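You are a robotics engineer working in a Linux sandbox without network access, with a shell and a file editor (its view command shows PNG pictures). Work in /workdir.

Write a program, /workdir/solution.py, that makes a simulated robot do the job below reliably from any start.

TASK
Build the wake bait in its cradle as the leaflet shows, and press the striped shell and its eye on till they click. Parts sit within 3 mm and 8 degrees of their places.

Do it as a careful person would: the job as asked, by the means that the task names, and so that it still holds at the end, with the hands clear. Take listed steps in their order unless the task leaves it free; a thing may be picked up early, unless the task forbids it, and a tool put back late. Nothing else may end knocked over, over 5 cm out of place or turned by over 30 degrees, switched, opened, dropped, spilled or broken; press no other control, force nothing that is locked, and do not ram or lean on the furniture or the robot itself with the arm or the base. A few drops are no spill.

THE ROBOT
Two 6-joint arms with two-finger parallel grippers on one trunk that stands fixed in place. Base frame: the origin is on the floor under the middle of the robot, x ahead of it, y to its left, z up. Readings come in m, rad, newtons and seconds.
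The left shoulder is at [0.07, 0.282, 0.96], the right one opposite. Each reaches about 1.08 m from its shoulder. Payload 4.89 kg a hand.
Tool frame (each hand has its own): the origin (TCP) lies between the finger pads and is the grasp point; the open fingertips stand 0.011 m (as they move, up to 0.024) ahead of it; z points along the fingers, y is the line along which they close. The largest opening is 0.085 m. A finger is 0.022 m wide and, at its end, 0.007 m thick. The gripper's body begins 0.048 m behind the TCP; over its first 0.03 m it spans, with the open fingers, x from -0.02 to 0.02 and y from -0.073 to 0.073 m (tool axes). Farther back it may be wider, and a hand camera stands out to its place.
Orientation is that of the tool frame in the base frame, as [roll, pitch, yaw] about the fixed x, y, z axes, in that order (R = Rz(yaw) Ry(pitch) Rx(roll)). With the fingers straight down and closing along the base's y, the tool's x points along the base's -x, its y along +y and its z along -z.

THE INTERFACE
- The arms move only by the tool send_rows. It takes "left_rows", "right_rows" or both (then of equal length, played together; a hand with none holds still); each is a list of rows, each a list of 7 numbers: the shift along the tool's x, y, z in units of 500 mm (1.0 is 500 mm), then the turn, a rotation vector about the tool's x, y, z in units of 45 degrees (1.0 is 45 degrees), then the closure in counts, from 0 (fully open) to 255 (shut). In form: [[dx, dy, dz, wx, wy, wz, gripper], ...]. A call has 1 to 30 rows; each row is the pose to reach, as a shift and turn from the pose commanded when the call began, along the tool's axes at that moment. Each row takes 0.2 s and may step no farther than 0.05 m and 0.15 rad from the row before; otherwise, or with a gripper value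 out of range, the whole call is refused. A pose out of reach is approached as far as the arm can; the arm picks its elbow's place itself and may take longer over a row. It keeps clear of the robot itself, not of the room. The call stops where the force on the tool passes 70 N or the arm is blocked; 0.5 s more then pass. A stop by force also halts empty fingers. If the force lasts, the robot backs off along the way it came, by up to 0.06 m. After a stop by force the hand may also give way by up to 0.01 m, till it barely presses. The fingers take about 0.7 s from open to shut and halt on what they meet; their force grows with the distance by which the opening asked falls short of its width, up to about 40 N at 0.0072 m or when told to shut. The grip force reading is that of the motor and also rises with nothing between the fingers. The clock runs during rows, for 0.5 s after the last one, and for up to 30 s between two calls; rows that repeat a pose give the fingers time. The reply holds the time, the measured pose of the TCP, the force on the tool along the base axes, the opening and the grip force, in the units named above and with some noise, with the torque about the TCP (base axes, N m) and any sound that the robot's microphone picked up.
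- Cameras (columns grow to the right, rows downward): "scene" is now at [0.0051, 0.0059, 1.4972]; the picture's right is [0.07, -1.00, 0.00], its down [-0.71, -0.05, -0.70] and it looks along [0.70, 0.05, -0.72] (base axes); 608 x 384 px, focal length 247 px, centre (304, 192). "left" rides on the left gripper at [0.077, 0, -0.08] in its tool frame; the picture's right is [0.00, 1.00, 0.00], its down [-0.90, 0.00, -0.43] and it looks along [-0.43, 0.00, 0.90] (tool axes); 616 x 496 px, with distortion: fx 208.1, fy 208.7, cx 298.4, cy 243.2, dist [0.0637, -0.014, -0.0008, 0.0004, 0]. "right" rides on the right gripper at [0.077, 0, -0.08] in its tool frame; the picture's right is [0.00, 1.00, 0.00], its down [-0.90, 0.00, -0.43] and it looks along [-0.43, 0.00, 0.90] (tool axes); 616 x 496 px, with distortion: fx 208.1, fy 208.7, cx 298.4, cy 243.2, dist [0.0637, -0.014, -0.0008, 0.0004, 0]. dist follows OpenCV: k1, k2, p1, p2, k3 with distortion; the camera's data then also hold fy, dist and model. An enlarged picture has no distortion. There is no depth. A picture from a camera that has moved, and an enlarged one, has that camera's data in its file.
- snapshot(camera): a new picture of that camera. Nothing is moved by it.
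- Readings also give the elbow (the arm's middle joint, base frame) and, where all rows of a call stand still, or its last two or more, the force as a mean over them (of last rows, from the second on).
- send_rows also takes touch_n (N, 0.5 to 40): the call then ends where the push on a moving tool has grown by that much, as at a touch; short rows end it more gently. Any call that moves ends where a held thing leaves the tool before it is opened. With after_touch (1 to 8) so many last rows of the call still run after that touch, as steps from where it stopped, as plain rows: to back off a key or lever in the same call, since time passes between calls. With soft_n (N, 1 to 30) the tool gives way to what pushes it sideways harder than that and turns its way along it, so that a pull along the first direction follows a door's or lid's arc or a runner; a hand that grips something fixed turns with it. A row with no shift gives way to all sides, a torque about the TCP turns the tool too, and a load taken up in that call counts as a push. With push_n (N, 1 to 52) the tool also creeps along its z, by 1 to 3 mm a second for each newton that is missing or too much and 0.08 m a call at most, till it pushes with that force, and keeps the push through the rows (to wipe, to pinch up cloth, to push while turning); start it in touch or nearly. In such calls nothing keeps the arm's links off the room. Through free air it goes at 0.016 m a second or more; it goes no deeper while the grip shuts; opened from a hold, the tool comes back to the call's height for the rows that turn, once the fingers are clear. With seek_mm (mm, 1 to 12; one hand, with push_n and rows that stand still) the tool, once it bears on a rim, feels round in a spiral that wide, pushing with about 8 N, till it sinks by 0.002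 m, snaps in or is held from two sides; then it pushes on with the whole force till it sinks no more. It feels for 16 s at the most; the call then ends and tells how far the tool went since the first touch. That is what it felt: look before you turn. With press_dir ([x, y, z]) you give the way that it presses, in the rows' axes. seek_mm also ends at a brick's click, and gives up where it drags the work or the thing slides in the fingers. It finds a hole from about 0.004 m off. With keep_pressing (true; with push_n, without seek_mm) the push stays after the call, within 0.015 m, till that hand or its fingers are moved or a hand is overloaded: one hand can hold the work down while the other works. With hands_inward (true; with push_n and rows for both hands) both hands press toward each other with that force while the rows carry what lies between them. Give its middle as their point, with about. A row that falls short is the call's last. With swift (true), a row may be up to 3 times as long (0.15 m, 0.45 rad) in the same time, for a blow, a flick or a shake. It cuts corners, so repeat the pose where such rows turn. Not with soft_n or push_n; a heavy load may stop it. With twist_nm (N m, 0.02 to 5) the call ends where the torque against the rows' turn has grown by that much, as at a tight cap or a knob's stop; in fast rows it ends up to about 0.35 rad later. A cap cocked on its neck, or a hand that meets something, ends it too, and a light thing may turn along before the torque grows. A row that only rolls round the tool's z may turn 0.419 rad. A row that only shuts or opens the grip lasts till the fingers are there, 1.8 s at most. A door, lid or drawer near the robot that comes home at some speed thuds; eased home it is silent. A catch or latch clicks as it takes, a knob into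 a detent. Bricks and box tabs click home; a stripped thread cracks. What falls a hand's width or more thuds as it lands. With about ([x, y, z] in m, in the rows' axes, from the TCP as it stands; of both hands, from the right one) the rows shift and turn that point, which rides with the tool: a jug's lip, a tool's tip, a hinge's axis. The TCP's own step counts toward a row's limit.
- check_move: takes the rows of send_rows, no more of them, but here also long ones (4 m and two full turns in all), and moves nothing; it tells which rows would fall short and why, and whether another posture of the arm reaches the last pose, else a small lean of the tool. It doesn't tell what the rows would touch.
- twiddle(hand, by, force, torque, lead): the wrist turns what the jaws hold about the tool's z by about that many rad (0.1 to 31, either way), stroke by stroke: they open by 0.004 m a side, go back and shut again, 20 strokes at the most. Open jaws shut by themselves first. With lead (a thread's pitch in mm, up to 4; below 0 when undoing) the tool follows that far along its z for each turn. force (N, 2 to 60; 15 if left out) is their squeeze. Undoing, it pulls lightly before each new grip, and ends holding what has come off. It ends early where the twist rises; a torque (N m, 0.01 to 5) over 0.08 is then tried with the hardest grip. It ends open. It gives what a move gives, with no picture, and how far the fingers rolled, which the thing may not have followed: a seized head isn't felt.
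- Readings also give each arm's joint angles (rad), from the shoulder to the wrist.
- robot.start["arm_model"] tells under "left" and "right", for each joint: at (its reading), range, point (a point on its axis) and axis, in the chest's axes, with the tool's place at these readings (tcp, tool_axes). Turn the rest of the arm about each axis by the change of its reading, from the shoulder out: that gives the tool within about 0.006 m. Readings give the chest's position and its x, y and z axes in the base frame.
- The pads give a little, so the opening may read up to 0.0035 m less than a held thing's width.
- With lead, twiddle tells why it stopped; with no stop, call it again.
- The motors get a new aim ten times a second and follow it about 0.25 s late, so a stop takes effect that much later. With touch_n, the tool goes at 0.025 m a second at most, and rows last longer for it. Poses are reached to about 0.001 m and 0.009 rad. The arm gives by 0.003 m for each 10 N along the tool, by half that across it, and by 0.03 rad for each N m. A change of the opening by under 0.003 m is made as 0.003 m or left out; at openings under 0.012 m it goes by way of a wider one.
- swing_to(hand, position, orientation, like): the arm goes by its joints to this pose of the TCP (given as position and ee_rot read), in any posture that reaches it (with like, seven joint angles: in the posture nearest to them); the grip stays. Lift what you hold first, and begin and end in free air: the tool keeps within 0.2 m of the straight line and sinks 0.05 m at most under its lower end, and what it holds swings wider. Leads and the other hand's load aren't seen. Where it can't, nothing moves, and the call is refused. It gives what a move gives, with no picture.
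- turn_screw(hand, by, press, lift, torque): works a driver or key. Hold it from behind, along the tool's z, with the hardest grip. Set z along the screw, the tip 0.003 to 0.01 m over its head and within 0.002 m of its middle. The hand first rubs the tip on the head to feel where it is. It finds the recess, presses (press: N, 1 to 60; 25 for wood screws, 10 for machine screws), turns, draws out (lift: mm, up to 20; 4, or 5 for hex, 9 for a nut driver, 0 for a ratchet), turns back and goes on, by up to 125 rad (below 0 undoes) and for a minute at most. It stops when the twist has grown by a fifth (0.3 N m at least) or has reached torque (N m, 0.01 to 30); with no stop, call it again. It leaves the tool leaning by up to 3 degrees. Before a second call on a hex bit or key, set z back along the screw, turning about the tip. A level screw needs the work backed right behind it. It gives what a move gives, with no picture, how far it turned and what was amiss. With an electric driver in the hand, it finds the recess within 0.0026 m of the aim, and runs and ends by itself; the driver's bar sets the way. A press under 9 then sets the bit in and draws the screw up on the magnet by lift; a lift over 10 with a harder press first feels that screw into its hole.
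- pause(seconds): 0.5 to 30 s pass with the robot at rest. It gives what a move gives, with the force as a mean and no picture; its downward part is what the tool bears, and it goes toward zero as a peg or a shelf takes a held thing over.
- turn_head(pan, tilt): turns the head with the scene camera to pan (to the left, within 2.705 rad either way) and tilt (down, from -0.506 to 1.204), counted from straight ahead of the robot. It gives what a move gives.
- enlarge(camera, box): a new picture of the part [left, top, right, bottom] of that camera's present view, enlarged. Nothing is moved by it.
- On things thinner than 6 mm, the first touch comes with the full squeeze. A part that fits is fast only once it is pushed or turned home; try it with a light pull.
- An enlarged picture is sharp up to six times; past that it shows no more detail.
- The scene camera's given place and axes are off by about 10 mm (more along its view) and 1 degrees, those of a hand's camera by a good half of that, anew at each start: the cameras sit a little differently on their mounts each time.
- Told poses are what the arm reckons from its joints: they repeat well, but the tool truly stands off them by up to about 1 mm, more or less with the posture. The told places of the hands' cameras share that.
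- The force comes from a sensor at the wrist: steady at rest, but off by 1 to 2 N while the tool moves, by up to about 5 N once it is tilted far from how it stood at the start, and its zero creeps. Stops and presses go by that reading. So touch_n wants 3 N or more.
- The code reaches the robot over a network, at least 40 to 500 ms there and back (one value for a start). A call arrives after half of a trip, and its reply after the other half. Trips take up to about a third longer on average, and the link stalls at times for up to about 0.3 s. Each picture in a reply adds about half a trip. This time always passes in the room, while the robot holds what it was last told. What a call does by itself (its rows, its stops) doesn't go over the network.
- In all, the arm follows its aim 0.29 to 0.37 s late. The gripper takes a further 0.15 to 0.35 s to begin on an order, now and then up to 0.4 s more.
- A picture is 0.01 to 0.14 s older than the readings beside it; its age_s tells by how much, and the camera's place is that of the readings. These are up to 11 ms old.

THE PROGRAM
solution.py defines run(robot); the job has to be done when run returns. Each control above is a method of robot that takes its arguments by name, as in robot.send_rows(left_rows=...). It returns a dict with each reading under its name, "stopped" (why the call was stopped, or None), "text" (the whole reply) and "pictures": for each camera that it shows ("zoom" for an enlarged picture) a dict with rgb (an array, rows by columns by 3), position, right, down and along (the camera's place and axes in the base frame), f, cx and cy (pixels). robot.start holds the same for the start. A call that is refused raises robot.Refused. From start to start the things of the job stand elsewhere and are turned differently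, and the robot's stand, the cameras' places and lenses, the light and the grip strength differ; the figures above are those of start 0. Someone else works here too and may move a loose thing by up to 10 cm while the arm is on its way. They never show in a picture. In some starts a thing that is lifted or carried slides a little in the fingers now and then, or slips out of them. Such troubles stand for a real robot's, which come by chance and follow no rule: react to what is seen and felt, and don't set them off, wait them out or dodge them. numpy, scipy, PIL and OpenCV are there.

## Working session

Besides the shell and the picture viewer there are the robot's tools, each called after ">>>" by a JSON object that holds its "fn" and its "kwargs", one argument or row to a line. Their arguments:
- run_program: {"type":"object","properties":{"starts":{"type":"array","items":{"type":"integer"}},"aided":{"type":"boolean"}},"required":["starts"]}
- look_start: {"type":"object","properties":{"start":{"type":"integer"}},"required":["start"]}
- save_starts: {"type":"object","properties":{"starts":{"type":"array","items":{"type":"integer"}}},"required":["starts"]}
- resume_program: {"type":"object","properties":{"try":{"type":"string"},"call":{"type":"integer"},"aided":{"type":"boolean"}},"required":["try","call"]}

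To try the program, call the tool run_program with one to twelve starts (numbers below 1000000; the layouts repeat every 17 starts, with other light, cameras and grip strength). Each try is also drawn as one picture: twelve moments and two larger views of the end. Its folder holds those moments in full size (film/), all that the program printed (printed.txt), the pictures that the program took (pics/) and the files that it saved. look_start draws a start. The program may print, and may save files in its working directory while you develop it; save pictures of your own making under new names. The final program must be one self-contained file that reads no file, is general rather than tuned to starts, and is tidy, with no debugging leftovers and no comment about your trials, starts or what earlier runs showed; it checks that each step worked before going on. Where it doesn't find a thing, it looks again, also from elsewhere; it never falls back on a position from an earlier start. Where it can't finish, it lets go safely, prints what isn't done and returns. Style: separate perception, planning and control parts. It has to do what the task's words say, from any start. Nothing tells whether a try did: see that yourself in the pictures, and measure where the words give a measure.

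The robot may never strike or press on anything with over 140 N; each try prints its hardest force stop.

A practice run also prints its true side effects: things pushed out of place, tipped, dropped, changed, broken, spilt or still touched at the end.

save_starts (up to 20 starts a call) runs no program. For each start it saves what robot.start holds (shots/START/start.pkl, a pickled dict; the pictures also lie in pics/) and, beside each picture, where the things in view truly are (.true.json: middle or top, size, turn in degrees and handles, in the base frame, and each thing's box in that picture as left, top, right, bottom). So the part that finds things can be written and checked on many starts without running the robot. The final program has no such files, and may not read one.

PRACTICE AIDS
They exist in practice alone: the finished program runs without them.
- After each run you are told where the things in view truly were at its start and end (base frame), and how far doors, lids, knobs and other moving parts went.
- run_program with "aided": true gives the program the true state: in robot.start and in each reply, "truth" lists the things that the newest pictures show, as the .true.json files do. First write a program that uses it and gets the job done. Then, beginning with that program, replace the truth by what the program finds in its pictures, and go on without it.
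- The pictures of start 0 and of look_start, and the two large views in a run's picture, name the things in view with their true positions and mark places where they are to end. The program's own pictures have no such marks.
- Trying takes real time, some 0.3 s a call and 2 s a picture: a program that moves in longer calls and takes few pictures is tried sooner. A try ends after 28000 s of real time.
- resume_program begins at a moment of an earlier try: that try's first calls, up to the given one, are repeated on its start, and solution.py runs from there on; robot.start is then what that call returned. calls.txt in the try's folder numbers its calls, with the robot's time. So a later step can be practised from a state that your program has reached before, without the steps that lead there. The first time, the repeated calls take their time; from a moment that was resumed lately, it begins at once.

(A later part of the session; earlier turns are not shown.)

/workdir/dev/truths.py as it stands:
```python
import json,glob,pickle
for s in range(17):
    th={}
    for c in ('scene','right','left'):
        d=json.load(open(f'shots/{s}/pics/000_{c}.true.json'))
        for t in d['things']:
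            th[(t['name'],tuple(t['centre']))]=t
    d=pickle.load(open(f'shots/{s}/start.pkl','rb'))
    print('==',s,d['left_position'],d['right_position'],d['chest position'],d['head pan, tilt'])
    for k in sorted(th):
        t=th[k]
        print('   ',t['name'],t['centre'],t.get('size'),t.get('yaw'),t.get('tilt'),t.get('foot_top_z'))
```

```bash
cd /workdir; cat src/50_kin.py src/70_arm.py src/80_crew.py
```

```text
# ======================================================================================
# Planning: reach, clearance and paths
# ======================================================================================

class Kinematics:
    """Closed-form joint angles of one arm in its elbow-up posture."""

    def __init__(self, model, chest):
        moving = [0, 1, 3, 4, 5, 6]
        points, axes = np.array(model["point"])[moving] + chest, unit(np.array(model["axis"])[moving])
        tcp, ahead = np.array(model["tcp"]) + chest, np.array(model["tool_axes"][2])
        self.limits = np.array(model["range"])[moving]
        self.base = points[0]
        self.upper, self.fore = (np.linalg.norm(np.cross(points[i + 1] - points[i], axes[1])) for i in (1, 2))
        self.link = abs((points[5] - points[4]) @ axes[4])
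        self.hand = (tcp - points[4]) @ ahead
        self.offset = (tcp - self.hand * ahead - self.base) @ axes[1]
        self.mirror = np.sign(axes[0][2])

    def solve(self, tool):
        """For tool poses: the room left to the limits (m), the shoulder's pan, the hand's roll, and the wrist's joints."""
        ahead = tool[..., :3, 2]
        wrist = place(tool) - self.hand * ahead
        v = wrist - self.base
        pan = np.arctan2(v[..., 1], v[..., 0]) - np.arcsin(np.clip(self.offset / np.hypot(v[..., 0], v[..., 1]), -1, 1))
        forward = np.stack([np.cos(pan), np.sin(pan), 0 * pan], -1)
        side = np.cross(Z, forward)
        link = unit(np.cross(ahead, side))
        inner = wrist - self.link * link
        out, up = ((inner - self.base) * forward).sum(-1), (inner - self.base)[..., 2]
        span = np.hypot(out, up)
        roll = np.arctan2(-(tool[..., :3, 0] * np.cross(link, ahead)).sum(-1), -(tool[..., :3, 0] * link).sum(-1))
        room = np.minimum.reduce([self.upper + self.fore - span, span - 0.25,
                                  0.1 * (self.limits[5, 1] - abs(roll)),
                                  0.1 * (0.93 - abs((ahead * side).sum(-1)))])
        outer = inner - self.offset * side
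        joints = np.stack([wrist, inner, outer, outer + 0.2 * (self.base + 0.1 * Z - outer)], -2)
        return room, pan, roll, joints

    def room(self, tool):
        return self.solve(tool)[0]

    def split(self, tool):
        """A tool pose as its lean (a rotation vector) and its yaw, unwound the way the wrist has to turn."""
        lean = swing(-Z, tool[..., :3, 2])
        _, pan, roll, _ = self.solve(tool)
        near = pan + roll
        return rotvec(lean), near + wrap(heading(inv(lean) @ tool @ DOWN) - near)

    def between(self, start, goal, step, turn_step):
        """Poses on the way from start to goal, the goal included."""
        (lean0, yaw0), (lean1, yaw1) = self.split(start), self.split(goal)
        travel = place(goal) - place(start)
        angle = np.linalg.norm(lean1 - lean0) + abs(yaw1 - yaw0)
        count = max(1, int(np.ceil(max(np.linalg.norm(travel) / step, angle / turn_step))))
        s = np.arange(1, count + 1) / count
        rot = turn(lean0 + s[:, None] * (lean1 - lean0)) @ tool_turn(yaw0 + s * (yaw1 - yaw0))
        return pose(place(start) + s[:, None] * travel, rot[:, :3, :3])


class Terrain:
    """Heights of what stands on the bench, for asking how near a point comes to anything above a floor level."""

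    RADII = np.array([0, 1, 2, 3, 4, 6, 8, 11, 15, 20, 26]) * MM

    def __init__(self, grid, heights, floor):
        self.grid, self.floor = grid, floor
        levels = [np.where(heights > floor + 1.5 * MM, heights, 0).astype(np.float32)]
        for radius, last in zip(self.RADII[1:], self.RADII):
            source, growth = (levels[0], radius) if radius < 5 * MM else (levels[-1], radius - last)
            levels.append(cv2.dilate(source, grid.disc(growth)))
        self.levels = np.stack(levels, -1)
        self.sideways = np.r_[0, self.RADII[:-1] + grid.cell / 2]

    def gap(self, points):
        rows, columns = self.grid.index(points)
        gaps = np.full(rows.shape, self.RADII[-1])
        near = points[..., 2] < self.levels[rows, columns, -1] + self.RADII[-1]
        above = points[near][:, 2:] - self.levels[rows[near], columns[near]]
        gaps[near] = np.hypot(self.sideways, above.clip(0)).min(1)
        return gaps

    def clearance(self, kin, tools, opening):
        """How near the hand and wrist come to anything, for each tool pose."""
        points, berths = hand_points(round(opening / MM))
        wrist = (kin.solve(tools)[3][:, :, None] + WRIST_BULGE).reshape(len(tools), -1, 3)
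        return np.minimum((self.gap(apply(tools, points)) - berths).min(1), self.gap(wrist).min(1) - 10 * MM)


def cheapest(costs, size=60):
    """The indices of the finite costs from the least upward, in batches."""
    order = np.argsort(costs)[:np.isfinite(costs).sum()]
    return [order[i:i + size] for i in range(0, len(order), size)]


def arm_cloud(kin, tool, opening):
    """A search tree of points over a hand and its wrist."""
    wrist = (kin.solve(tool)[3][:, None] + np.vstack([WRIST_BULGE, -WRIST_BULGE])).reshape(-1, 3)
    return cKDTree(np.vstack([apply(tool, hand_points(round(opening / MM))[0]), wrist]))


def plan_path(kin, start, goal, opening, terrain, other, load=np.zeros((1, 3))):
    """Tool poses that lead from start to goal clear of the terrain and of the other arm's points.

    The load is given as points in the tool's frame.
    """
    def gaps(tools):
        near = np.vstack([hand_points(round(opening / MM))[0][::7], load])
        apart = other.query(apply(tools, near), distance_upper_bound=0.03)[0].min(1)
        return np.minimum.reduce([terrain.clearance(kin, tools, opening), terrain.gap(apply(tools, load)).min(1), apart])

    def raised(tool, height, retreat):
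        return nudged(tool, np.r_[unit((kin.base - place(tool)) * [1, 1, 0]) * retreat + max(height - tool[2, 3], 0) * Z, 0 * X])

    start_gap, goal_gap = gaps(np.array([start, goal]))
    low, high = sorted((start[2, 3], goal[2, 3]))
    heights = [0, *(low + np.array([0.02, 0.045, 0.08, 0.12, 0.17])), high, high + 0.05]
    for retreat, height in itertools.product((0, 0.06, 0.15, 0.25), sorted(heights)):
        stops = [start, raised(start, height, 0), raised(start, height, retreat),
                 raised(goal, height, retreat), raised(goal, height, 0), goal]
        if retreat > 0.1:
            stops[1], stops[4] = raised(start, start[2, 3] + 0.02, 0), raised(goal, goal[2, 3] + 0.02, 0)
        legs = [(a, b) for a, b in zip(stops, stops[1:]) if not np.allclose(a, b)] or [(start, goal)]
        fine = np.vstack([kin.between(a, b, 0.008, 0.06) for a, b in legs])
        if kin.room(fine).min() < min(1 * MM, kin.room(start) - MM):
            continue
        needed = np.minimum.reduce([np.full(len(fine), 12 * MM), start_gap - MM + 0.15 * distance(fine, start),
                                    goal_gap - MM + 0.15 * distance(fine, goal)])
        if (gaps(fine) >= needed).all():
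            return np.vstack([[*kin.between(a, b, 0.035, 0.12), b] for a, b in legs])
    raise Trouble("there is no free way for the hand")


def plan_view(kin, mount, yaw, target, direction, reach, terrain, bearing=0.12):
    """A tool pose of about this yaw whose camera sees a target from about the given direction and distance.

    Bearing is the angle from the tool's z toward the fingers at which the target should appear.
    Returns the pose and its cost, which is infinite if there is none.
    """
    rays = tilts(((0.15, 6), (0.3, 8), (0.5, 10), (0.75, 12)))[:, :3, :3] @ unit(direction)
    open_to_sight = terrain.gap(target + rays[:, None] * np.linspace(0.05, reach, 30)[:, None]).min(1) > 0
    rays = rays[(rays[:, 2] > 0.45) & (open_to_sight | ~open_to_sight.any())]
    turns = pairs(tilts(((0.2, 6), (0.4, 10), (0.6, 12))), spins(24) @ DOWN)[:, :3, :3]
    rays, turns = np.repeat(rays, len(turns), 0), np.tile(turns, (len(rays), 1, 1))
    tools = pose(target + reach * rays - turns @ place(mount), turns)
    local = -np.einsum("nji,nj->ni", turns, rays)
    off = np.hypot(1.5 * (np.arctan2(-local[:, 0], local[:, 2]) - bearing), np.arctan2(local[:, 1], local[:, 2]))
    room, pan, roll, _ = kin.solve(tools)
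    cost = (4 * angle_between(rays, direction) + 3 * off ** 2 + 0.5 * angle_between(turns[:, :, 2], -Z)
            + 0.15 * abs(pan + roll - yaw) + 0.3 * ramp(room, 0.03, 0.005))
    for batch in cheapest(np.where((room > 5 * MM) & (off < 0.45), cost, np.inf)):
        free = batch[terrain.clearance(kin, tools[batch], FULL_OPENING) > 14 * MM]
        if len(free):
            return tools[free[0]], cost[free[0]]
    return None, np.inf


# ======================================================================================
# Control: one arm
# ======================================================================================

class Arm:
    """One arm with its gripper and camera."""

    def __init__(self, robot, side):
        self.robot, self.side = robot, side
        model, chest = robot.start["arm_model"][side], np.array(robot.start["chest position"])
        self.kin = Kinematics(model, chest)
        self.camera = HandCamera(robot.start["pictures"][side], pose(model["tcp"] + chest, np.transpose(model["tool_axes"])))
        self.home = pose([0.42, np.sign(self.kin.base[1]) * 0.45, 1.08]) @ DOWN
        self.closure = 0
        self.drift = np.eye(4)      # from the tool's pose as read to its pose as the last picture tells it
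        self.read(robot.start)

    @property
    def tool(self):
        return self.reading @ self.drift

    def read(self, reply):
        def get(name):
            return reply[f"{self.side}_{name}"]

        self.reading = pose(get("position"), Rotation.from_euler("xyz", get("ee_rot")).as_matrix())
        self.opening = get("gripper_width")
        self.force = np.array(reply.get(f"{self.side}_mean force", get("ft_force")))
        self.heard = str(reply.get("heard", ""))

    def play(self, poses, **options):
        """Send tool poses as rows; returns whether the call ended at a touch."""
        steps = self.drift @ inv(self.tool) @ np.asarray(poses) @ inv(self.drift)
        rows = np.c_[place(steps) / 0.5, rotvec(steps) / (np.pi / 4), np.full(len(steps), self.closure)]
        reply = self.robot.send_rows(**{f"{self.side}_rows": rows.tolist()}, **options)
        self.read(reply)
        stopped = reply["stopped"]
        if stopped and "as was asked" not in stopped:
            raise Trouble(f"the {self.side} hand was {stopped}")
        return bool(stopped)

    def follow(self, poses):
        """Follow a path through free air and come to rest at its end."""
        for part in np.array_split([*poses, poses[-1]], len(poses) // 24 + 1):
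            self.play(part)
            if distance(self.tool, part[-1]) > 8 * MM:
                raise Trouble(f"the {self.side} hand fell short of its way")

    def glide(self, goal, step=0.02):
        """Go straight to a pose. Out of a push the hand lags behind its aim, so it may take more than one call."""
        for _ in range(4):
            self.play([*self.kin.between(self.tool, goal, step, 0.1)[:28], goal])
            if distance(self.tool, goal) < 1.8 * MM:
                return
        raise Trouble(f"the {self.side} hand does not reach its aim")

    def rise(self, height, step=0.012):
        self.glide(shift(z=height) @ self.tool, step)

    def feel(self, goal, step, newtons=4):
        """Go straight toward a pose until the tool touches something; returns whether it did."""
        poses = [*self.kin.between(self.tool, goal, step, 0.05), goal]
        return any(self.play(part, touch_n=newtons) for part in np.array_split(poses, len(poses) // 31 + 1))

    def jaws(self, opening):
        closure = int(np.clip(round(255 * (1 - opening / FULL_OPENING)), 0, 255))
        if closure != self.closure:
            self.closure = closure
            self.play([self.tool] * 2)

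    def look(self, target, span):
        """A picture of the given width around a point."""
        frame = self.camera.frame(self.tool, target, span)
        picture = self.robot.enlarge(camera=self.side, box=frame)["pictures"]["zoom"]
        self.drift = inv(self.reading) @ camera_pose(picture) @ inv(self.camera.told_mount)
        return self.camera.view(picture, self.tool, self.opening)


# ======================================================================================
# Control: both arms at the bench
# ======================================================================================

def slanted(azimuth, angle):
    """The direction that lies at an angle from straight up, toward an azimuth."""
    return np.array([np.sin(angle) * np.cos(azimuth), np.sin(angle) * np.sin(azimuth), np.cos(angle)])


class Crew:
    """The two arms, of which one works while the other waits at home."""

    def __init__(self, robot):
        self.robot = robot
        self.arms = [Arm(robot, side) for side in ("left", "right")]
        self.bench = None

    def partner(self, arm):
        return self.arms[arm is self.arms[0]]

    def travel(self, arm, goal, load=np.zeros((1, 3)), alone=True):
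        other = self.partner(arm)
        if alone:
            self.park(other)
        cloud = arm_cloud(other.kin, other.tool, other.opening)
        arm.follow(plan_path(arm.kin, arm.tool, goal, arm.opening, self.bench.terrain(), cloud, load))

    def park(self, arm):
        if distance(arm.tool, arm.home) > 0.02:
            self.travel(arm, arm.home, alone=False)

    def view(self, target, direction, reach, span, arm=None, yaw=None, bearing=0.12):
        """A picture of a point from about this direction and distance, by the arm that is best placed for it."""
        options = []
        for each in [arm] if arm else self.arms:
            tool, cost = plan_view(each.kin, each.camera.mount, each.kin.split(each.tool)[1] if yaw is None else yaw,
                                   target, direction, reach, self.bench.terrain(), bearing)
            cost += 0.8 * (distance(each.tool, each.home) < 0.02) + 2 * max(abs(target[1] - each.kin.base[1]) - 0.45, 0)
            options.append((cost, tool, each))
        _, tool, arm = min(options, key=lambda option: option[0])
        if tool is None:
            raise Trouble("no camera can get a view there")
        self.travel(arm, tool)
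        arm.jaws(FULL_OPENING)
        return arm.look(target, span)

    def sight_cradle(self):
        """The cradle's rough pose, from the head's camera."""
        rows, columns = self.robot.start["pictures"]["scene"]["rgb"].shape[:2]
        middle = [columns // 4, rows // 4, 3 * columns // 4, 3 * rows // 4]
        for pan, tilt in ((0, 0.75), (0.35, 0.75), (-0.35, 0.75), (0, 0.5), (0, 1.0)):
            self.robot.turn_head(pan=pan, tilt=tilt)
            view = View(self.robot.enlarge(camera="scene", box=middle)["pictures"]["zoom"])
            guesses = long_guesses(CRADLE, [view], Grid((0.8, 0), (0.5, 0.7), 3 * MM), USUAL_HEIGHT)
            fits = [fit(CRADLE, guess, [view], (16, 8, 4), (20, 20, 15, 1, 1, 10)) for guess in guesses]
            if fits and max(each.support for each in fits) > 0.4:
                return level(max(fits, key=lambda each: each.support).pose)
        raise Trouble("the cradle is not to be seen")

    def fit_cradle(self, view):
        guesses = long_guesses(CRADLE, [view], Grid(place(self.bench.cradle), 0.3, 1.5 * MM), self.bench.cradle[2, 3])
        fits = [fit(CRADLE, guess, [view], (12, 6, 3, 1.5, 0.8), (20, 20, 20, 3, 3, 10)) for guess in guesses]
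        return max(fits, key=lambda each: each.support, default=Fit(CRADLE, self.bench.cradle, 0))

    def feel_plate(self, arm):
        """The height of the cradle's plate, from a light touch with the shut fingertips."""
        tips = corners((-11 * MM, 11 * MM), (-7 * MM, 7 * MM), (tip_reach(0),))
        spots = self.bench.cradle @ pose(np.outer([0, -0.05, 0.05], X))
        tools = pairs(spots, pairs(tilts(((0.1, 8), (0.2, 8), (0.35, 8))), spins(12) @ DOWN @ shift(z=-tip_reach(0))))
        room = arm.kin.room(shift(z=0.05) @ tools)
        tool = tools[(angle_between(tools[:, :3, 2], -Z) + ramp(room, 0.02, 0.005) - 0.1 * room).argmin()]
        tool = shift(z=self.bench.cradle[2, 3] - apply(tool, tips)[:, 2].min()) @ tool
        arm.jaws(0)
        self.travel(arm, shift(z=0.045) @ tool)
        if not arm.feel(shift(z=0.008) @ tool, 3 * MM) and not arm.feel(shift(z=-0.015) @ tool, 0.8 * MM, 3):
            raise Trouble("the cradle's plate is not where it seems")
        arm.look(place(arm.tool), 0.1)
        height = apply(arm.tool, tips)[:, 2].min()
        arm.rise(0.045)
        return height

    def calibrate(self):
        """Find the cradle exactly, and with it how each hand's camera sits and sees colours."""
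        views, poses, mounts, heights = [], [], [], []
        for arm in self.arms:
            side = np.sign(arm.kin.base[1])
            self.bench.cradle = level(self.fit_cradle(self.view(place(self.bench.cradle), Z, 0.34, 0.5, arm)).pose)
            for azimuth, angle, yaw, bearing in ((0, 0, 0, 0.1), (3.1, 0.6, -0.6, 0.35), (1.9, 0.6, 1.0, 0.3),
                                                 (0, 0, 1.6, 0.0), (1.5, 0.4, 2.8, 0.3), (-2.3, 0.5, -1.6, 0.1)):
                view = self.view(place(self.bench.cradle), slanted(side * azimuth, angle), 0.25, 0.3, arm, side * yaw, bearing)
                found = self.fit_cradle(view)
                if found.support > 0.6:
                    views.append(view)
                    poses.append(found.pose)
                    mounts.append(place(inv(arm.reading) @ view.told))
            own = [i for i, view in enumerate(views) if view.lens is arm.camera]
            if len(own) < 4:
                raise Trouble(f"the {arm.side} camera does not make out the cradle")
            arm.camera.told_mount[:3, 3] = np.mean([mounts[i] for i in own], 0)
            arm.camera.board_colour = board_colour([views[i] for i in own], poses[own[0]])
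            self.bench.cradle, _ = calibrate(views, poses, np.mean(heights or [at[2, 3] for at in poses]))
            heights.append(self.feel_plate(arm))
        self.bench.cradle, scatter = calibrate(views, poses, np.mean(heights))
        print(f"cameras calibrated to {scatter / MM:.2f} mm", np.array(heights) * 1e3, len(views))

    def find_board(self):
        view = self.view(place(self.bench.cradle), Z, 0.42, 0.9, bearing=0.3)
        grid = Grid(place(self.bench.cradle), (0.42, 0.62), 3 * MM)
        self.bench.board = max(patches([view], "board", grid, self.bench.table + BOARD_HEIGHT, 0.02), key=lambda p: p[1] * p[2])

    def survey(self):
        at, length, width = self.bench.board
        views = []
        for i, along in enumerate(np.linspace(-0.52, 0.52, 5) * length * np.sign(at[1, 0])):
            for across in np.linspace(-0.42, 0.42, 3)[::(-1) ** i] * width:
                views.append(self.view(apply(at, [along, across, 0]), Z, 0.3, 0.48, bearing=0.12))
        return views
```

```bash
cd /workdir; cat dev/off.py dev/data.py dev/wrap.py dev/replay.py dev/build.py dev/show.py; cat dev/x0.py; cat dev/y1.py
```

```text
import glob,pickle,sys,time
exec(''.join(open(f).read() for f in sorted(glob.glob('/workdir/src/*.py'))))
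sys.path.insert(0,'/workdir/dev')
from show import montage,bright
np.set_printoptions(precision=3,suppress=True,linewidth=170)
def cams(start):
    d=pickle.load(open(f'/workdir/shots/{start%17}/start.pkl','rb')); c=np.array(d['chest position'])
    return {h:HandCamera(d['pictures'][h],pose(d['arm_model'][h]['tcp']+c,np.transpose(d['arm_model'][h]['tool_axes']))) for h in('left','right')}
def overlay(view,items,crop=None,sc=1,step=1e-3):
    im=cv2.resize(bright(view.rgb),None,fx=sc,fy=sc,interpolation=cv2.INTER_CUBIC)
    for shape,at in items:
        m=marks(shape,at,view,step)
        for u,k in zip(view.project(apply(at,m.points)),m.kind): cv2.circle(im,tuple(((u+.5)*sc*16-8).astype(int)),12,[(0,255,255),(255,0,255),(0,255,0)][k],-1,cv2.LINE_AA,4)
    if crop is not None:
        c,h=crop; u=(view.project(c)*sc).astype(int); im=cv2.getRectSubPix(im,(h,h),(float(u[0]),float(u[1])))
    return im
def desc(T): return f"{place(T)*1e3} rpy {Rotation.from_matrix(T[:3,:3]).as_euler('xyz',degrees=True)}"

def loadlog(run):
    L=pickle.load(open(f'/workdir/runs/{run}/log.pkl','rb')); V=[]
    for l in L:
        c=l['camera']; v=View(dict(l,position=c[:3,3],right=c[:3,0],down=c[:3,1],along=c[:3,2]),np.eye(4),[(box(*b),l['tool']) for b in hand_blocks(l['w']) if b[2][1]>-80]); v.tool=l['tool']; v.tag=l['tag']; v.hand=l['hand']; v.w=l['w']; V.append(v)
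    return V

import json
def truths(s):
    th={}
    for c in ('scene','right','left'):
        for t in json.load(open(f'/workdir/shots/{s%17}/pics/000_{c}.true.json'))['things']: th[(t['name'],tuple(t['centre']))]=t
    return list(th.values())
def kins(s):
    d=pickle.load(open(f'/workdir/shots/{s%17}/start.pkl','rb')); return {h:Kinematics(d['arm_model'][h],np.array(d['chest position'])) for h in('left','right')}
exec(open('/workdir/dev/off.py').read())
class Lens:
    def __init__(s,c,b): s.correction,s.board_colour=c,b
def load(s):
    import os
    run=f'024_start{s}' if s!=8 else '023_start8'
    d=pickle.load(open(f'/workdir/runs/{run}/out.pkl','rb')); L=[Lens(*l) for l in d['lens']]
    R=pickle.load(open('/workdir/dev/recal.pkl','rb'))[s]; d['cradle']=R[0]
    for l,c in zip(L,R[1]): l.correction=c
    def mk(l):
        c=l['told']; v=View(dict(l,position=c[:3,3],right=c[:3,0],down=c[:3,1],along=c[:3,2]),L[l['lens']],[(box(*b),l['tool']) for b in hand_blocks(FULL_OPENING) if b[2][1]>-80]); v.tool=l['tool']; v.side=l['lens']; return v
    d['V']=[mk(l) for l in d['survey']]; d['C']=[(t,[mk(l) for l in ls]) for t,ls in d['close']]; d['L']=L
    return d
STARTS=[0,2,3,5,6,7,8,10,11,13,16]
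import pickle,copy,os,time,traceback,sys
np.set_printoptions(precision=2,suppress=True,linewidth=170)
def desc(T): return f"{place(T)*1e3} rpy {Rotation.from_matrix(T[:3,:3]).as_euler('xyz',degrees=True).round(1)}"
def _pack(r):
    r=dict(r)
    if 'pictures' in r: r['pictures']={k:dict(p,rgb=cv2.imencode('.png',p['rgb'],[cv2.IMWRITE_PNG_COMPRESSION,1])[1]) for k,p in r['pictures'].items()}
    return r
def _unpack(r):
    r=dict(r)
    if 'pictures' in r: r['pictures']={k:dict(p,rgb=cv2.imdecode(p['rgb'],cv2.IMREAD_COLOR)) for k,p in r['pictures'].items()}
    return r
class EndOfTape(BaseException): pass
class Tape:
    """records all calls; optionally replays the first calls of an earlier tape"""
    def __init__(self,robot,path=None,upto=10**9):
        self.robot=robot; self.log=[]; self.old=[]; self.Refused=getattr(robot,'Refused',RuntimeError)
        if path:
            st,old=pickle.load(open(path,'rb')); self.start=_unpack(st); self.old=old[:upto]
        else: self.start=robot.start
        self.truth={}; self.last=self.start
    def __getattr__(self,name):
        def call(**kw):
            n=len(self.log)
            if n<len(self.old):
                if self.old[n][0]!=name: raise EndOfTape(f'call {n+1}: {name} but tape has {self.old[n][0]}')
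                self.log.append(self.old[n]); r=_unpack(self.old[n][2])
            elif self.robot is None: raise EndOfTape('end')
            else:
                r=getattr(self.robot,name)(**kw); self.log.append((name,kw,_pack(r)))
            self.last=r
            return r
        return call
    def save(self): pickle.dump((_pack(self.start),self.log),open('tape.pkl','wb'))
import sys,os,importlib.util
os.makedirs('/tmp/replay',exist_ok=True); os.chdir('/tmp/replay')
spec=importlib.util.spec_from_file_location('sol','/workdir/solution.py'); sol=importlib.util.module_from_spec(spec); sys.modules['sol']=sol; spec.loader.exec_module(sol)
try: sol.run(sol.Tape(None,f'/workdir/runs/{sys.argv[1]}/tape.pkl'))
except sol.EndOfTape as e: print('END OF TAPE',e)
import sys,glob
src=''.join(open(f).read() for f in sorted(glob.glob('/workdir/src/*.py')))
extra=''.join('\n\n'+open(f).read() for f in sys.argv[1:])
open('/workdir/solution.py','w').write(src.rstrip('\n')+'\n'+extra)
import pickle,sys,cv2,numpy as np
def montage(ims,cols,sc,out='/tmp/m.png'):
    ims=[cv2.resize(i,None,fx=sc,fy=sc,interpolation=cv2.INTER_CUBIC if sc>1 else cv2.INTER_AREA) for i in ims]
    h=max(i.shape[0] for i in ims); w=max(i.shape[1] for i in ims); rows=(len(ims)+cols-1)//cols
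    M=np.zeros((rows*h,cols*w,3),np.uint8)
    for k,i in enumerate(ims): M[k//cols*h:k//cols*h+i.shape[0],k%cols*w:k%cols*w+i.shape[1]]=i
    cv2.imwrite(out,M[...,::-1])
def bright(im,g=0.75): return (255*(im/255.)**g).astype(np.uint8)
if __name__=='__main__':
    L=pickle.load(open(sys.argv[1],'rb')); tags=sys.argv[4:]; ims=[]
    for i,l in enumerate(L):
        if l['tag'] in tags or str(i) in tags:
            im=bright(l['rgb']).copy(); cv2.putText(im,str(i),(5,25),0,0.8,(255,255,0),2); ims.append(im)
    montage(ims,int(sys.argv[2]),float(sys.argv[3]))
import pickle,base64,zlib
np.set_printoptions(precision=2,suppress=True,linewidth=170)
LOG=[]
def desc(T): return f"{place(T)*1e3} rpy {Rotation.from_matrix(T[:3,:3]).as_euler('xyz',degrees=True)}"
def shot(arm,tag,target,span):
    v=arm.look(target,span); v.tool=arm.tool
    LOG.append(dict(rgb=v.rgb,f=v.f,cx=v.centre[0]+.5,cy=v.centre[1]+.5,camera=v.camera,tool=v.tool,w=arm.opening,tag=tag,hand=arm.side))
    return v
def save(**kw):
    pickle.dump(LOG,open('log.pkl','wb')); pickle.dump(kw,open('state.pkl','wb'))
def aim(arm,target,dist,yaw,lean,off,side=0):
    R=tool_turn(yaw,lean); a=0.445+off
    T=pose(target-R[:3,:3]@(unit([-np.sin(a),side,np.cos(a)])*dist+place(arm.camera.mount)),R[:3,:3])
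    if arm.kin.room(T)<0.003: print('no reach',arm.side,target,yaw,lean); return False
    s=arm.glide(T,rest=2)
    if s: print(s)
    return True
def truth(arm):
    r=arm.robot.snapshot(camera=arm.side)
    return r.get('truth')
def show_truth(arm,*names):
    for t in truth(arm):
        if any(n in t['name'] for n in names): print('   truth',t['name'],t['centre'],t.get('yaw'),t.get('tilt'),t.get('foot_top_z'),{k:v for k,v in t.items() if k not in('name','centre','yaw','tilt','foot_top_z','size','box')})
def tell(arm,what):
    r=arm.reply; print(what,desc(arm.tool),'F',arm.force,'w %.1f'%(arm.opening*1e3),'g',r[arm.side+'_finger_force'],'|',[l for l in r['text'].split('\n') if not l.startswith(('left_','right_','clock','chest','head','left joints','right joints'))][:4],[k for k in r if 'sound' in k])
def park(a): a.glide(pose([0.42,0.45*(1 if a.side=='left' else -1),1.08])@DOWN)
def up(a,z=0.9):
    a.glide(shift(z=max(0,z-a.tool[2,3]))@a.tool)
def cal(a,C):
    s=1 if a.side=='left' else -1; V=[];P=[]
    for dist,yaw,lean,off in ((0.26,0,-0.1,-0.05),(0.2,0,-0.45,0.05),(0.24,s*1.4,-0.4,0.0),(0.22,s*1.4,0.0,-0.4),(0.22,s*2.6,0.15,-0.1),(0.24,-s*1.3,0.1,-0.1)):
        if aim(a,place(C),dist,yaw,lean,off):
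            v=shot(a,'cradle',place(C),0.27); f=fit(CRADLE,C,[v],(12,6,3,1.5,0.8),(20,20,20,3,3,10)); V.append(v);P.append(f.pose); print(desc(f.pose),f.support)
    C,sc=calibrate(a.camera,V,P); print('cal',desc(C),sc,desc(inv(a.camera.told_mount)@a.camera.mount))
    return C
_play=Arm.play
def play(self,poses,**o):
    s=_play(self,poses,**o)
    e=inv(self.tool)@poses[-1]
    if not s and not o and (np.linalg.norm(place(e))>0.005 or np.linalg.norm(rotvec(e))>0.03): print('SHORT',desc(e),self.reply['text'][:300]); return 'short'
    return s
Arm.play=play
def setup(robot,path='/workdir/dev/state1.pkl'):
    st=pickle.load(open(path,'rb')); now=robot.start; robot.start=st['start']
    L,R=Arm(robot,'left'),Arm(robot,'right'); L.camera.correction,R.camera.correction=inv(L.camera.told_mount)@st['mL'],inv(R.camera.told_mount)@st['mR']
    if 'left_position' not in now: now=robot.pause(seconds=0.5)
    for a in(L,R): a.read(now); a.closure=st.get('closure',{}).get(a.side,0)
    return L,R,st
def locate(a,shape,g,views,span,slack=(5,5,5,5,5,5),reaches=(4,2,1,0.6)):
    V=[shot(a,shape.name,place(g),span) for v in views if aim(a,place(g),*v)]
    f=fit(shape,g,V,reaches,slack); print('locate',shape.name,desc(f.pose),'%.2f'%f.support); return f.pose
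def held(a,shape,g,span,slack=(2,1,2,2,4,2)):
    a.play([a.tool]*2); v=shot(a,'held '+shape.name,place(a.tool@g),span)
    f=fit(shape,v.tool@g,[v],(2,1,0.6),slack,frame=a.tool); h=inv(v.tool)@f.pose; print('held',shape.name,desc(h),'| was',desc(g),'%.2f'%f.support); return h
def goto(a,T,h=0.06):
    up(a,T[2,3]+h); a.glide(shift(z=max(h,a.tool[2,3]-T[2,3]))@T); 
def settle(a,T,n=3):
    for i in range(n):
        e=inv(T)@a.tool
        if np.linalg.norm(place(e))<0.0002 and np.linalg.norm(rotvec(e))<0.004: break
        a.glide(T,rest=1)
    print('   settle',i,desc(inv(T)@a.tool))
def shell_now(a,S,at,others=()):
    v=shot(a,'shell',apply(S,at),0.11)
    f=fit(POCKETED,S,[v],(2,1,0.6),(2,2,1,2,1,1),others,frame=S); print('shell',desc(inv(S)@f.pose),'%.2f'%f.support); return f.pose
def insert(a,shape,P,grip,seat,S,width,yaws,wide=10,span=0.06,depth=-0.003,off=(0,0)):
    T=pose(place(P))@shift(z=grip+tip_reach(width))@tool_turn(yaws)
    a.jaws(width+wide*MM); goto(a,T); a.glide(shift(z=0.025)@T,step=0.02,rest=1); settle(a,shift(z=0.025)@T)
    v=shot(a,'last',place(P),0.06); f=fit(shape,P,[v],(2,1,0.6),(2,2,.3,.3,.3,5)); print('last look',desc(inv(P)@f.pose),f.support)
    a.glide(T,step=0.008,rest=2); tell(a,'at grasp'); a.jaws(width-0.005); tell(a,'shut')
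    h=inv(a.tool)@P; a.glide(shift(z=0.04)@a.tool,step=0.02); h=held(a,shape,h,span)
    if seat is None: return h
    if shape in(SLUG,BALL):
        g=S@seat; g=pose(place(g),(S@turn(Z,np.pi/2 if shape is BALL else 0)@turn(Z,np.pi)@DOWN@h)[:3,:3]); seat=inv(S)@g
    T=S@seat@inv(h); goto(a,T); a.glide(shift(z=0.014)@T,rest=2); h=held(a,shape,h,span)
    S=shell_now(a,S,place(seat),[(shape.solids[0],a.tool@h)])
    T=shift(*off)@S@seat@inv(h); a.glide(shift(z=0.011)@T,step=0.005,rest=1); settle(a,shift(z=0.011)@T); f0=a.force
    a.glide(shift(z=depth)@T,step=0.001,touch_n=4); tell(a,'touch'); print(desc(inv(S@seat)@a.tool@h),a.force-f0)
    a.jaws(width+0.004); up(a,0.87)
    S=shell_now(a,S,place(seat),[(shape.solids[0],S@seat)])
    v=shot(a,'placed',place(S@seat),0.06); f=fit(shape,S@seat,[v],(2,1,0.6),(.3,.3,3,1,1,5),frame=S); print('placed',desc(inv(S@seat)@f.pose),f.support)
    return S
def hanger_at(a,c,yaw,views):
    V=[shot(a,'hanger',c,0.08) for v in views if aim(a,c,*v)]
    F=[fit(HANGER,pose(c)@turn(Z,np.radians(yaw+k))@shift(-0.012),V,(3,1.5,0.8,0.5),(3,3,2,2,2,5)) for k in(0,180)]
    print([(desc(f.pose),f.support) for f in F]); return max(F,key=lambda f:f.support).pose
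def home_in(a,goal,points,tilt=0.015):
    steps=np.array(list(itertools.product(range(-2,3),repeat=3)))
    def cost(T): return (((apply(T,points)-apply(goal,points))[...,:2]**2).sum(-1)).mean(-1)+(tilt*np.linalg.norm(rotvec(T@inv(goal)),axis=-1))**2
    for i in range(4):
        q=np.radians(0.5); rot=(turn((np.round(rotvec(goal@inv(a.tool))/q)+steps)*q)@a.tool)[:,:3,:3]
        want=apply(goal,points).mean(0)-rot@points.mean(0)
        T=pose(place(a.tool)+np.round((want-place(a.tool))/MM)*MM,rot); c=cost(T)
        if np.sqrt(cost(a.tool))<np.sqrt(c.min())+0.1*MM and abs(a.tool[2,3]-goal[2,3])<0.8*MM: break
        a.play([T[c.argmin()]]*2)
    print('   home',i,(apply(a.tool,points)-apply(goal,points)).ravel()*1e3,np.degrees(rotvec(a.tool@inv(goal))))
def run(robot):
    robot=Tape(robot); out={}
    try:
        t0=time.process_time(); crew=Crew(robot)
        for a in crew.arms: a.follow(a.kin.between(a.tool,a.home,0.035,0.1))
        C=crew.sight_cradle(); crew.bench=b=Bench(C)
        _t=b.terrain(); b.terrain=lambda:_t
        crew.calibrate(); print('cradle',desc(b.cradle),[desc(a.camera.correction) for a in crew.arms])
        b.fixed=Bench(b.cradle).fixed; b.grid=Bench(b.cradle).grid; _t=Bench.terrain(b)
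        crew.find_board(); print('board',desc(b.board[0]),b.board[1:])
        b.fixed[b.grid.footprint(corners((-.21,.21),(-.33,.33),(0,))+place(b.board[0]))]=b.table+0.03; b.fixed0=b.fixed.copy(); b.fixed[:]=np.maximum(b.fixed,b.table+CLUTTER_HEIGHT); _t=Bench.terrain(b); _t.see=False; V=crew.survey(); th={}
        for name,kw,r in robot.log:
            for t in r.get('truth',[]): th[(t['name'],tuple(t['centre']))]=t
        dump=lambda v:dict(rgb=v.rgb,f=v.f,cx=v.centre[0]+.5,cy=v.centre[1]+.5,told=v.told,lens=[a.camera for a in crew.arms].index(v.lens),tool=v.blockers[0][1])
        out=dict(tc=[t['centre'] for t in th.values() if 'cradle' in t['name']],survey=[dump(v) for v in V],truth=list(th.values()),cradle=b.cradle,board=b.board,lens=[(a.camera.correction,a.camera.board_colour) for a in crew.arms],close=[])
        print('t',time.process_time()-t0,len(robot.log))
        at=b.board[0]; b.fixed[b.grid.footprint(corners((-.3,.3),(-.315,.31),(0,))+place(at))]=b.table+0.033; _t=Bench.terrain(b)
        for t in sorted(th.values(),key=lambda t:t['centre'][1]):
            if any(k in t['name'] for k in('slug','hanger','eye','lip')) or 'ball' in t['name'] and not any('ball' in c[0]['name'] for c in out['close']):
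                c=np.array(t['centre'])
                try: out['close'].append((t,[dump(crew.view(c,slanted(az,an),0.2,0.11)) for az,an in((0,0.15),(2.2,0.55),(-2.2,0.55))]))
                except Trouble as e: print(t['name'],c,e)
        print('t',time.process_time()-t0,len(robot.log))
    except Exception: traceback.print_exc()
    pickle.dump(out,open('out.pkl','wb')); robot.save()
```

```bash
cd /workdir; python3 dev/truths.py | head -80; ls runs | tail -30; du -sh runs; df -h /workdir | tail -1
```

```text
== 0 [0.5869, 0.322, 1.0372] [0.6213, -0.2253, 1.0974] [-0.0, -0.0001, 0.96] [0.065, 0.798]
    ballast slug [0.693, 0.328, 0.745] [0.011, 0.011, 0.018] 179.0 90 [0.739, 0.752]
    ballast slug [0.742, 0.315, 0.749] [0.011, 0.011, 0.018] 104.0 0 [0.74, 0.758]
    ballast slug [0.749, 0.242, 0.758] [0.011, 0.011, 0.018] -22.0 0 [0.749, 0.767]
    diving lip [0.73, -0.22, 0.768] [0.003, 0.048, 0.035] -90.0 0 [0.751, 0.786]
    hook hanger [0.654, -0.17, 0.758] [0.034, 0.01, 0.018] -47.0 0 [0.749, 0.767]
    hook hanger [0.887, -0.049, 0.758] [0.034, 0.01, 0.018] -87.0 0 [0.749, 0.767]
    hook hanger [0.906, -0.192, 0.758] [0.034, 0.01, 0.018] -56.0 0 [0.749, 0.767]
    hook hanger [0.97, 0.09, 0.75] [0.034, 0.01, 0.018] -122.0 3 [0.74, 0.759]
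    lure cradle [0.71, -0.05, 0.764] [0.24, 0.12, 0.031] 1.0 0 [0.749, 0.78]
    lure eye [0.86, -0.222, 0.756] [0.014, 0.014, 0.013] -131.0 0 [0.749, 0.762]
    pocketed lure shell [0.891, 0.155, 0.758] [0.19, 0.053, 0.018] -88.0 2 [0.748, 0.767]
    rattle ball [0.671, 0.205, 0.767] [0.014, 0.014, 0.014] -90.0 0 [0.76, 0.774]
    rattle ball [0.721, 0.205, 0.767] [0.014, 0.014, 0.014] -90.0 0 [0.76, 0.774]
    rattle ball [0.771, 0.205, 0.767] [0.014, 0.014, 0.014] -90.0 0 [0.76, 0.774]
    striped lure shell [0.726, 0.094, 0.758] [0.19, 0.053, 0.018] -17.0 0 [0.749, 0.766]
    teal t-shirt [0.776, 0.464, 0.779] None None None None
== 1 [0.6315, 0.2514, 1.0065] [0.6245, -0.1852, 1.017] [0.0, -0.0001, 0.9601] [-0.028, 0.792]
    ballast slug [0.645, -0.021, 0.758] [0.011, 0.011, 0.018] 158.0 0 [0.749, 0.767]
    ballast slug [0.669, 0.239, 0.758] [0.011, 0.011, 0.018] -146.0 0 [0.749, 0.767]
    ballast slug [0.682, 0.314, 0.749] [0.011, 0.011, 0.018] 82.0 0 [0.74, 0.758]
    diving lip [0.73, -0.22, 0.768] [0.003, 0.048, 0.035] -90.0 0 [0.751, 0.786]
    hook hanger [0.635, -0.213, 0.758] [0.034, 0.01, 0.018] 25.0 0 [0.749, 0.767]
    hook hanger [0.819, -0.038, 0.758] [0.034, 0.01, 0.018] 95.0 0 [0.749, 0.767]
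    hook hanger [0.832, 0.052, 0.758] [0.034, 0.01, 0.018] 130.0 0 [0.749, 0.767]
    hook hanger [0.885, -0.222, 0.758] [0.034, 0.01, 0.018] 86.0 0 [0.749, 0.767]
    lure cradle [0.736, 0.025, 0.764] [0.24, 0.12, 0.031] -90.0 0 [0.749, 0.78]
    lure eye [0.778, -0.183, 0.756] [0.014, 0.014, 0.013] 37.0 0 [0.749, 0.762]
    pocketed lure shell [0.891, 0.155, 0.758] [0.19, 0.053, 0.018] -88.0 2 [0.748, 0.767]
    rattle ball [0.671, 0.205, 0.767] [0.014, 0.014, 0.014] -90.0 0 [0.76, 0.774]
    rattle ball [0.721, 0.205, 0.767] [0.014, 0.014, 0.014] -90.0 0 [0.76, 0.774]
    rattle ball [0.771, 0.205, 0.767] [0.014, 0.014, 0.014] -90.0 0 [0.76, 0.774]
    striped lure shell [0.891, -0.085, 0.758] [0.19, 0.053, 0.018] -92.0 0 [0.749, 0.766]
    teal t-shirt [0.776, 0.464, 0.779] None None None None
== 2 [0.5116, 0.2286, 1.0943] [0.5439, -0.1357, 1.0678] [-0.0, 0.0, 0.9602] [0.051, 0.747]
    ballast slug [0.696, 0.179, 0.758] [0.011, 0.011, 0.018] -89.0 0 [0.749, 0.767]
    ballast slug [0.751, 0.303, 0.758] [0.011, 0.011, 0.018] -15.0 0 [0.749, 0.767]
    ballast slug [0.845, 0.295, 0.758] [0.011, 0.011, 0.018] 40.0 0 [0.749, 0.767]
    diving lip [0.78, -0.22, 0.768] [0.003, 0.048, 0.035] -90.0 0 [0.751, 0.786]
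    hook hanger [0.689, -0.028, 0.758] [0.034, 0.01, 0.018] 29.0 0 [0.749, 0.767]
    hook hanger [0.856, -0.211, 0.762] [0.034, 0.01, 0.018] -42.0 18 [0.748, 0.776]
    hook hanger [0.872, -0.118, 0.758] [0.034, 0.01, 0.018] 124.0 0 [0.749, 0.767]
    hook hanger [0.977, 0.034, 0.758] [0.034, 0.01, 0.018] -13.0 0 [0.749, 0.767]
    lure cradle [0.786, 0.025, 0.764] [0.24, 0.12, 0.031] -90.0 0 [0.749, 0.78]
    lure eye [0.758, -0.196, 0.756] [0.014, 0.014, 0.013] 110.0 0 [0.749, 0.762]
    pocketed lure shell [0.925, 0.17, 0.758] [0.19, 0.053, 0.018] 63.0 2 [0.748, 0.767]
    rattle ball [0.721, 0.205, 0.767] [0.014, 0.014, 0.014] -90.0 0 [0.76, 0.774]
    rattle ball [0.771, 0.205, 0.767] [0.014, 0.014, 0.014] -90.0 0 [0.76, 0.774]
    rattle ball [0.821, 0.205, 0.767] [0.014, 0.014, 0.014] -90.0 0 [0.76, 0.774]
    striped lure shell [0.948, -0.12, 0.758] [0.19, 0.053, 0.018] 83.0 0 [0.749, 0.766]
== 3 [0.7201, 0.3349, 0.9946] [0.5959, -0.1415, 1.0358] [0.0001, -0.0001, 0.9601] [0.045, 0.775]
    ballast slug [0.612, 0.227, 0.746] [0.011, 0.011, 0.018] -93.0 90 [0.738, 0.753]
    ballast slug [0.631, 0.272, 0.758] [0.011, 0.011, 0.018] -75.0 0 [0.749, 0.767]
    ballast slug [0.775, 0.314, 0.749] [0.011, 0.011, 0.018] 60.0 0 [0.74, 0.758]
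    diving lip [0.73, -0.22, 0.768] [0.003, 0.048, 0.035] -90.0 0 [0.751, 0.786]
    hook hanger [0.597, 0.049, 0.745] [0.034, 0.01, 0.018] 148.0 90 [0.74, 0.75]
    hook hanger [0.801, -0.125, 0.754] [0.034, 0.01, 0.018] 90.0 90 [0.749, 0.759]
    hook hanger [0.836, -0.266, 0.745] [0.034, 0.01, 0.018] 14.0 90 [0.74, 0.75]
    hook hanger [0.948, 0.021, 0.758] [0.034, 0.01, 0.018] 106.0 0 [0.749, 0.767]
    lure cradle [0.717, 0.052, 0.764] [0.24, 0.12, 0.031] 90.0 0 [0.749, 0.78]
    lure eye [0.727, -0.247, 0.756] [0.014, 0.014, 0.013] 22.0 0 [0.749, 0.762]
    pocketed lure shell [0.885, 0.127, 0.758] [0.19, 0.053, 0.018] 94.0 2 [0.748, 0.767]
    rattle ball [0.671, 0.205, 0.767] [0.014, 0.014, 0.014] -90.0 0 [0.76, 0.774]
    rattle ball [0.721, 0.205, 0.767] [0.014, 0.014, 0.014] -90.0 0 [0.76, 0.774]
    rattle ball [0.771, 0.205, 0.767] [0.014, 0.014, 0.014] -90.0 0 [0.76, 0.774]
    striped lure shell [0.867, -0.122, 0.758] [0.19, 0.053, 0.018] -94.0 0 [0.749, 0.766]
    teal t-shirt [0.776, 0.464, 0.779] None None None None
== 4 [0.5101, 0.3056, 1.0148] [0.6786, -0.2158, 0.9882] [-0.0001, -0.0001, 0.9602] [0.126, 0.757]
    ballast slug [0.692, 0.095, 0.758] [0.011, 0.011, 0.018] 157.0 0 [0.749, 0.767]
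    ballast slug [0.692, 0.295, 0.758] [0.011, 0.011, 0.018] -14.0 0 [0.749, 0.767]
    ballast slug [0.755, 0.347, 0.758] [0.011, 0.011, 0.018] -132.0 0 [0.749, 0.767]
    diving lip [0.78, -0.17, 0.768] [0.003, 0.048, 0.035] -90.0 0 [0.751, 0.786]
    folded teal t-shirt [0.832, -0.352, 0.792] [0.215, 0.244, 0.021] -90.0 0 [0.781, 0.802]
    hook hanger [0.715, -0.17, 0.761] [0.034, 0.01, 0.018] 138.0 10 [0.749, 0.773]
    hook hanger [0.726, -0.129, 0.758] [0.034, 0.01, 0.018] 2.0 0 [0.749, 0.767]
    hook hanger [0.83, -0.079, 0.762] [0.034, 0.01, 0.018] -49.0 15 [0.749, 0.775]
    hook hanger [0.874, 0.068, 0.758] [0.034, 0.01, 0.018] 104.0 0 [0.749, 0.767]
    lure cradle [0.786, 0.075, 0.764] [0.24, 0.12, 0.031] -90.0 0 [0.749, 0.78]
    lure eye [0.873, -0.139, 0.756] [0.014, 0.014, 0.013] -104.0 0 [0.749, 0.762]
    pocketed lure shell [0.941, 0.205, 0.758] [0.19, 0.053, 0.018] -88.0 2 [0.748, 0.767]
006_start6
006_start8
007_start1
008_start1
009_start1
010_start1
011_start1
012_start1
013_start1
014_start1
014_start2
015_start1
016_start1
017_start1
018_start1
019_start1
020_start1
021_start8
022_start8
023_start8
024_start0
024_start10
024_start11
024_start13
024_start16
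024_start2
024_start3
024_start5
024_start6
024_start7
1.7G	runs
/dev/vda        252G  3.2G   79G   4% /Traceback (most recent call last):
  File "/workdir/dev/truths.py", line 12, in <module>
    print('   ',t['name'],t['centre'],t.get('size'),t.get('yaw'),t.get('tilt'),t.get('foot_top_z'))
    ~~~~~^^^^^^^^^^^^^^^^^^^^^^^^^^^^^^^^^^^^^^^^^^^^^^^^^^^^^^^^^^^^^^^^^^^^^^^^^^^^^^^^^^^^^^^^^^
BrokenPipeError: [Errno 32] Broken pipe
```

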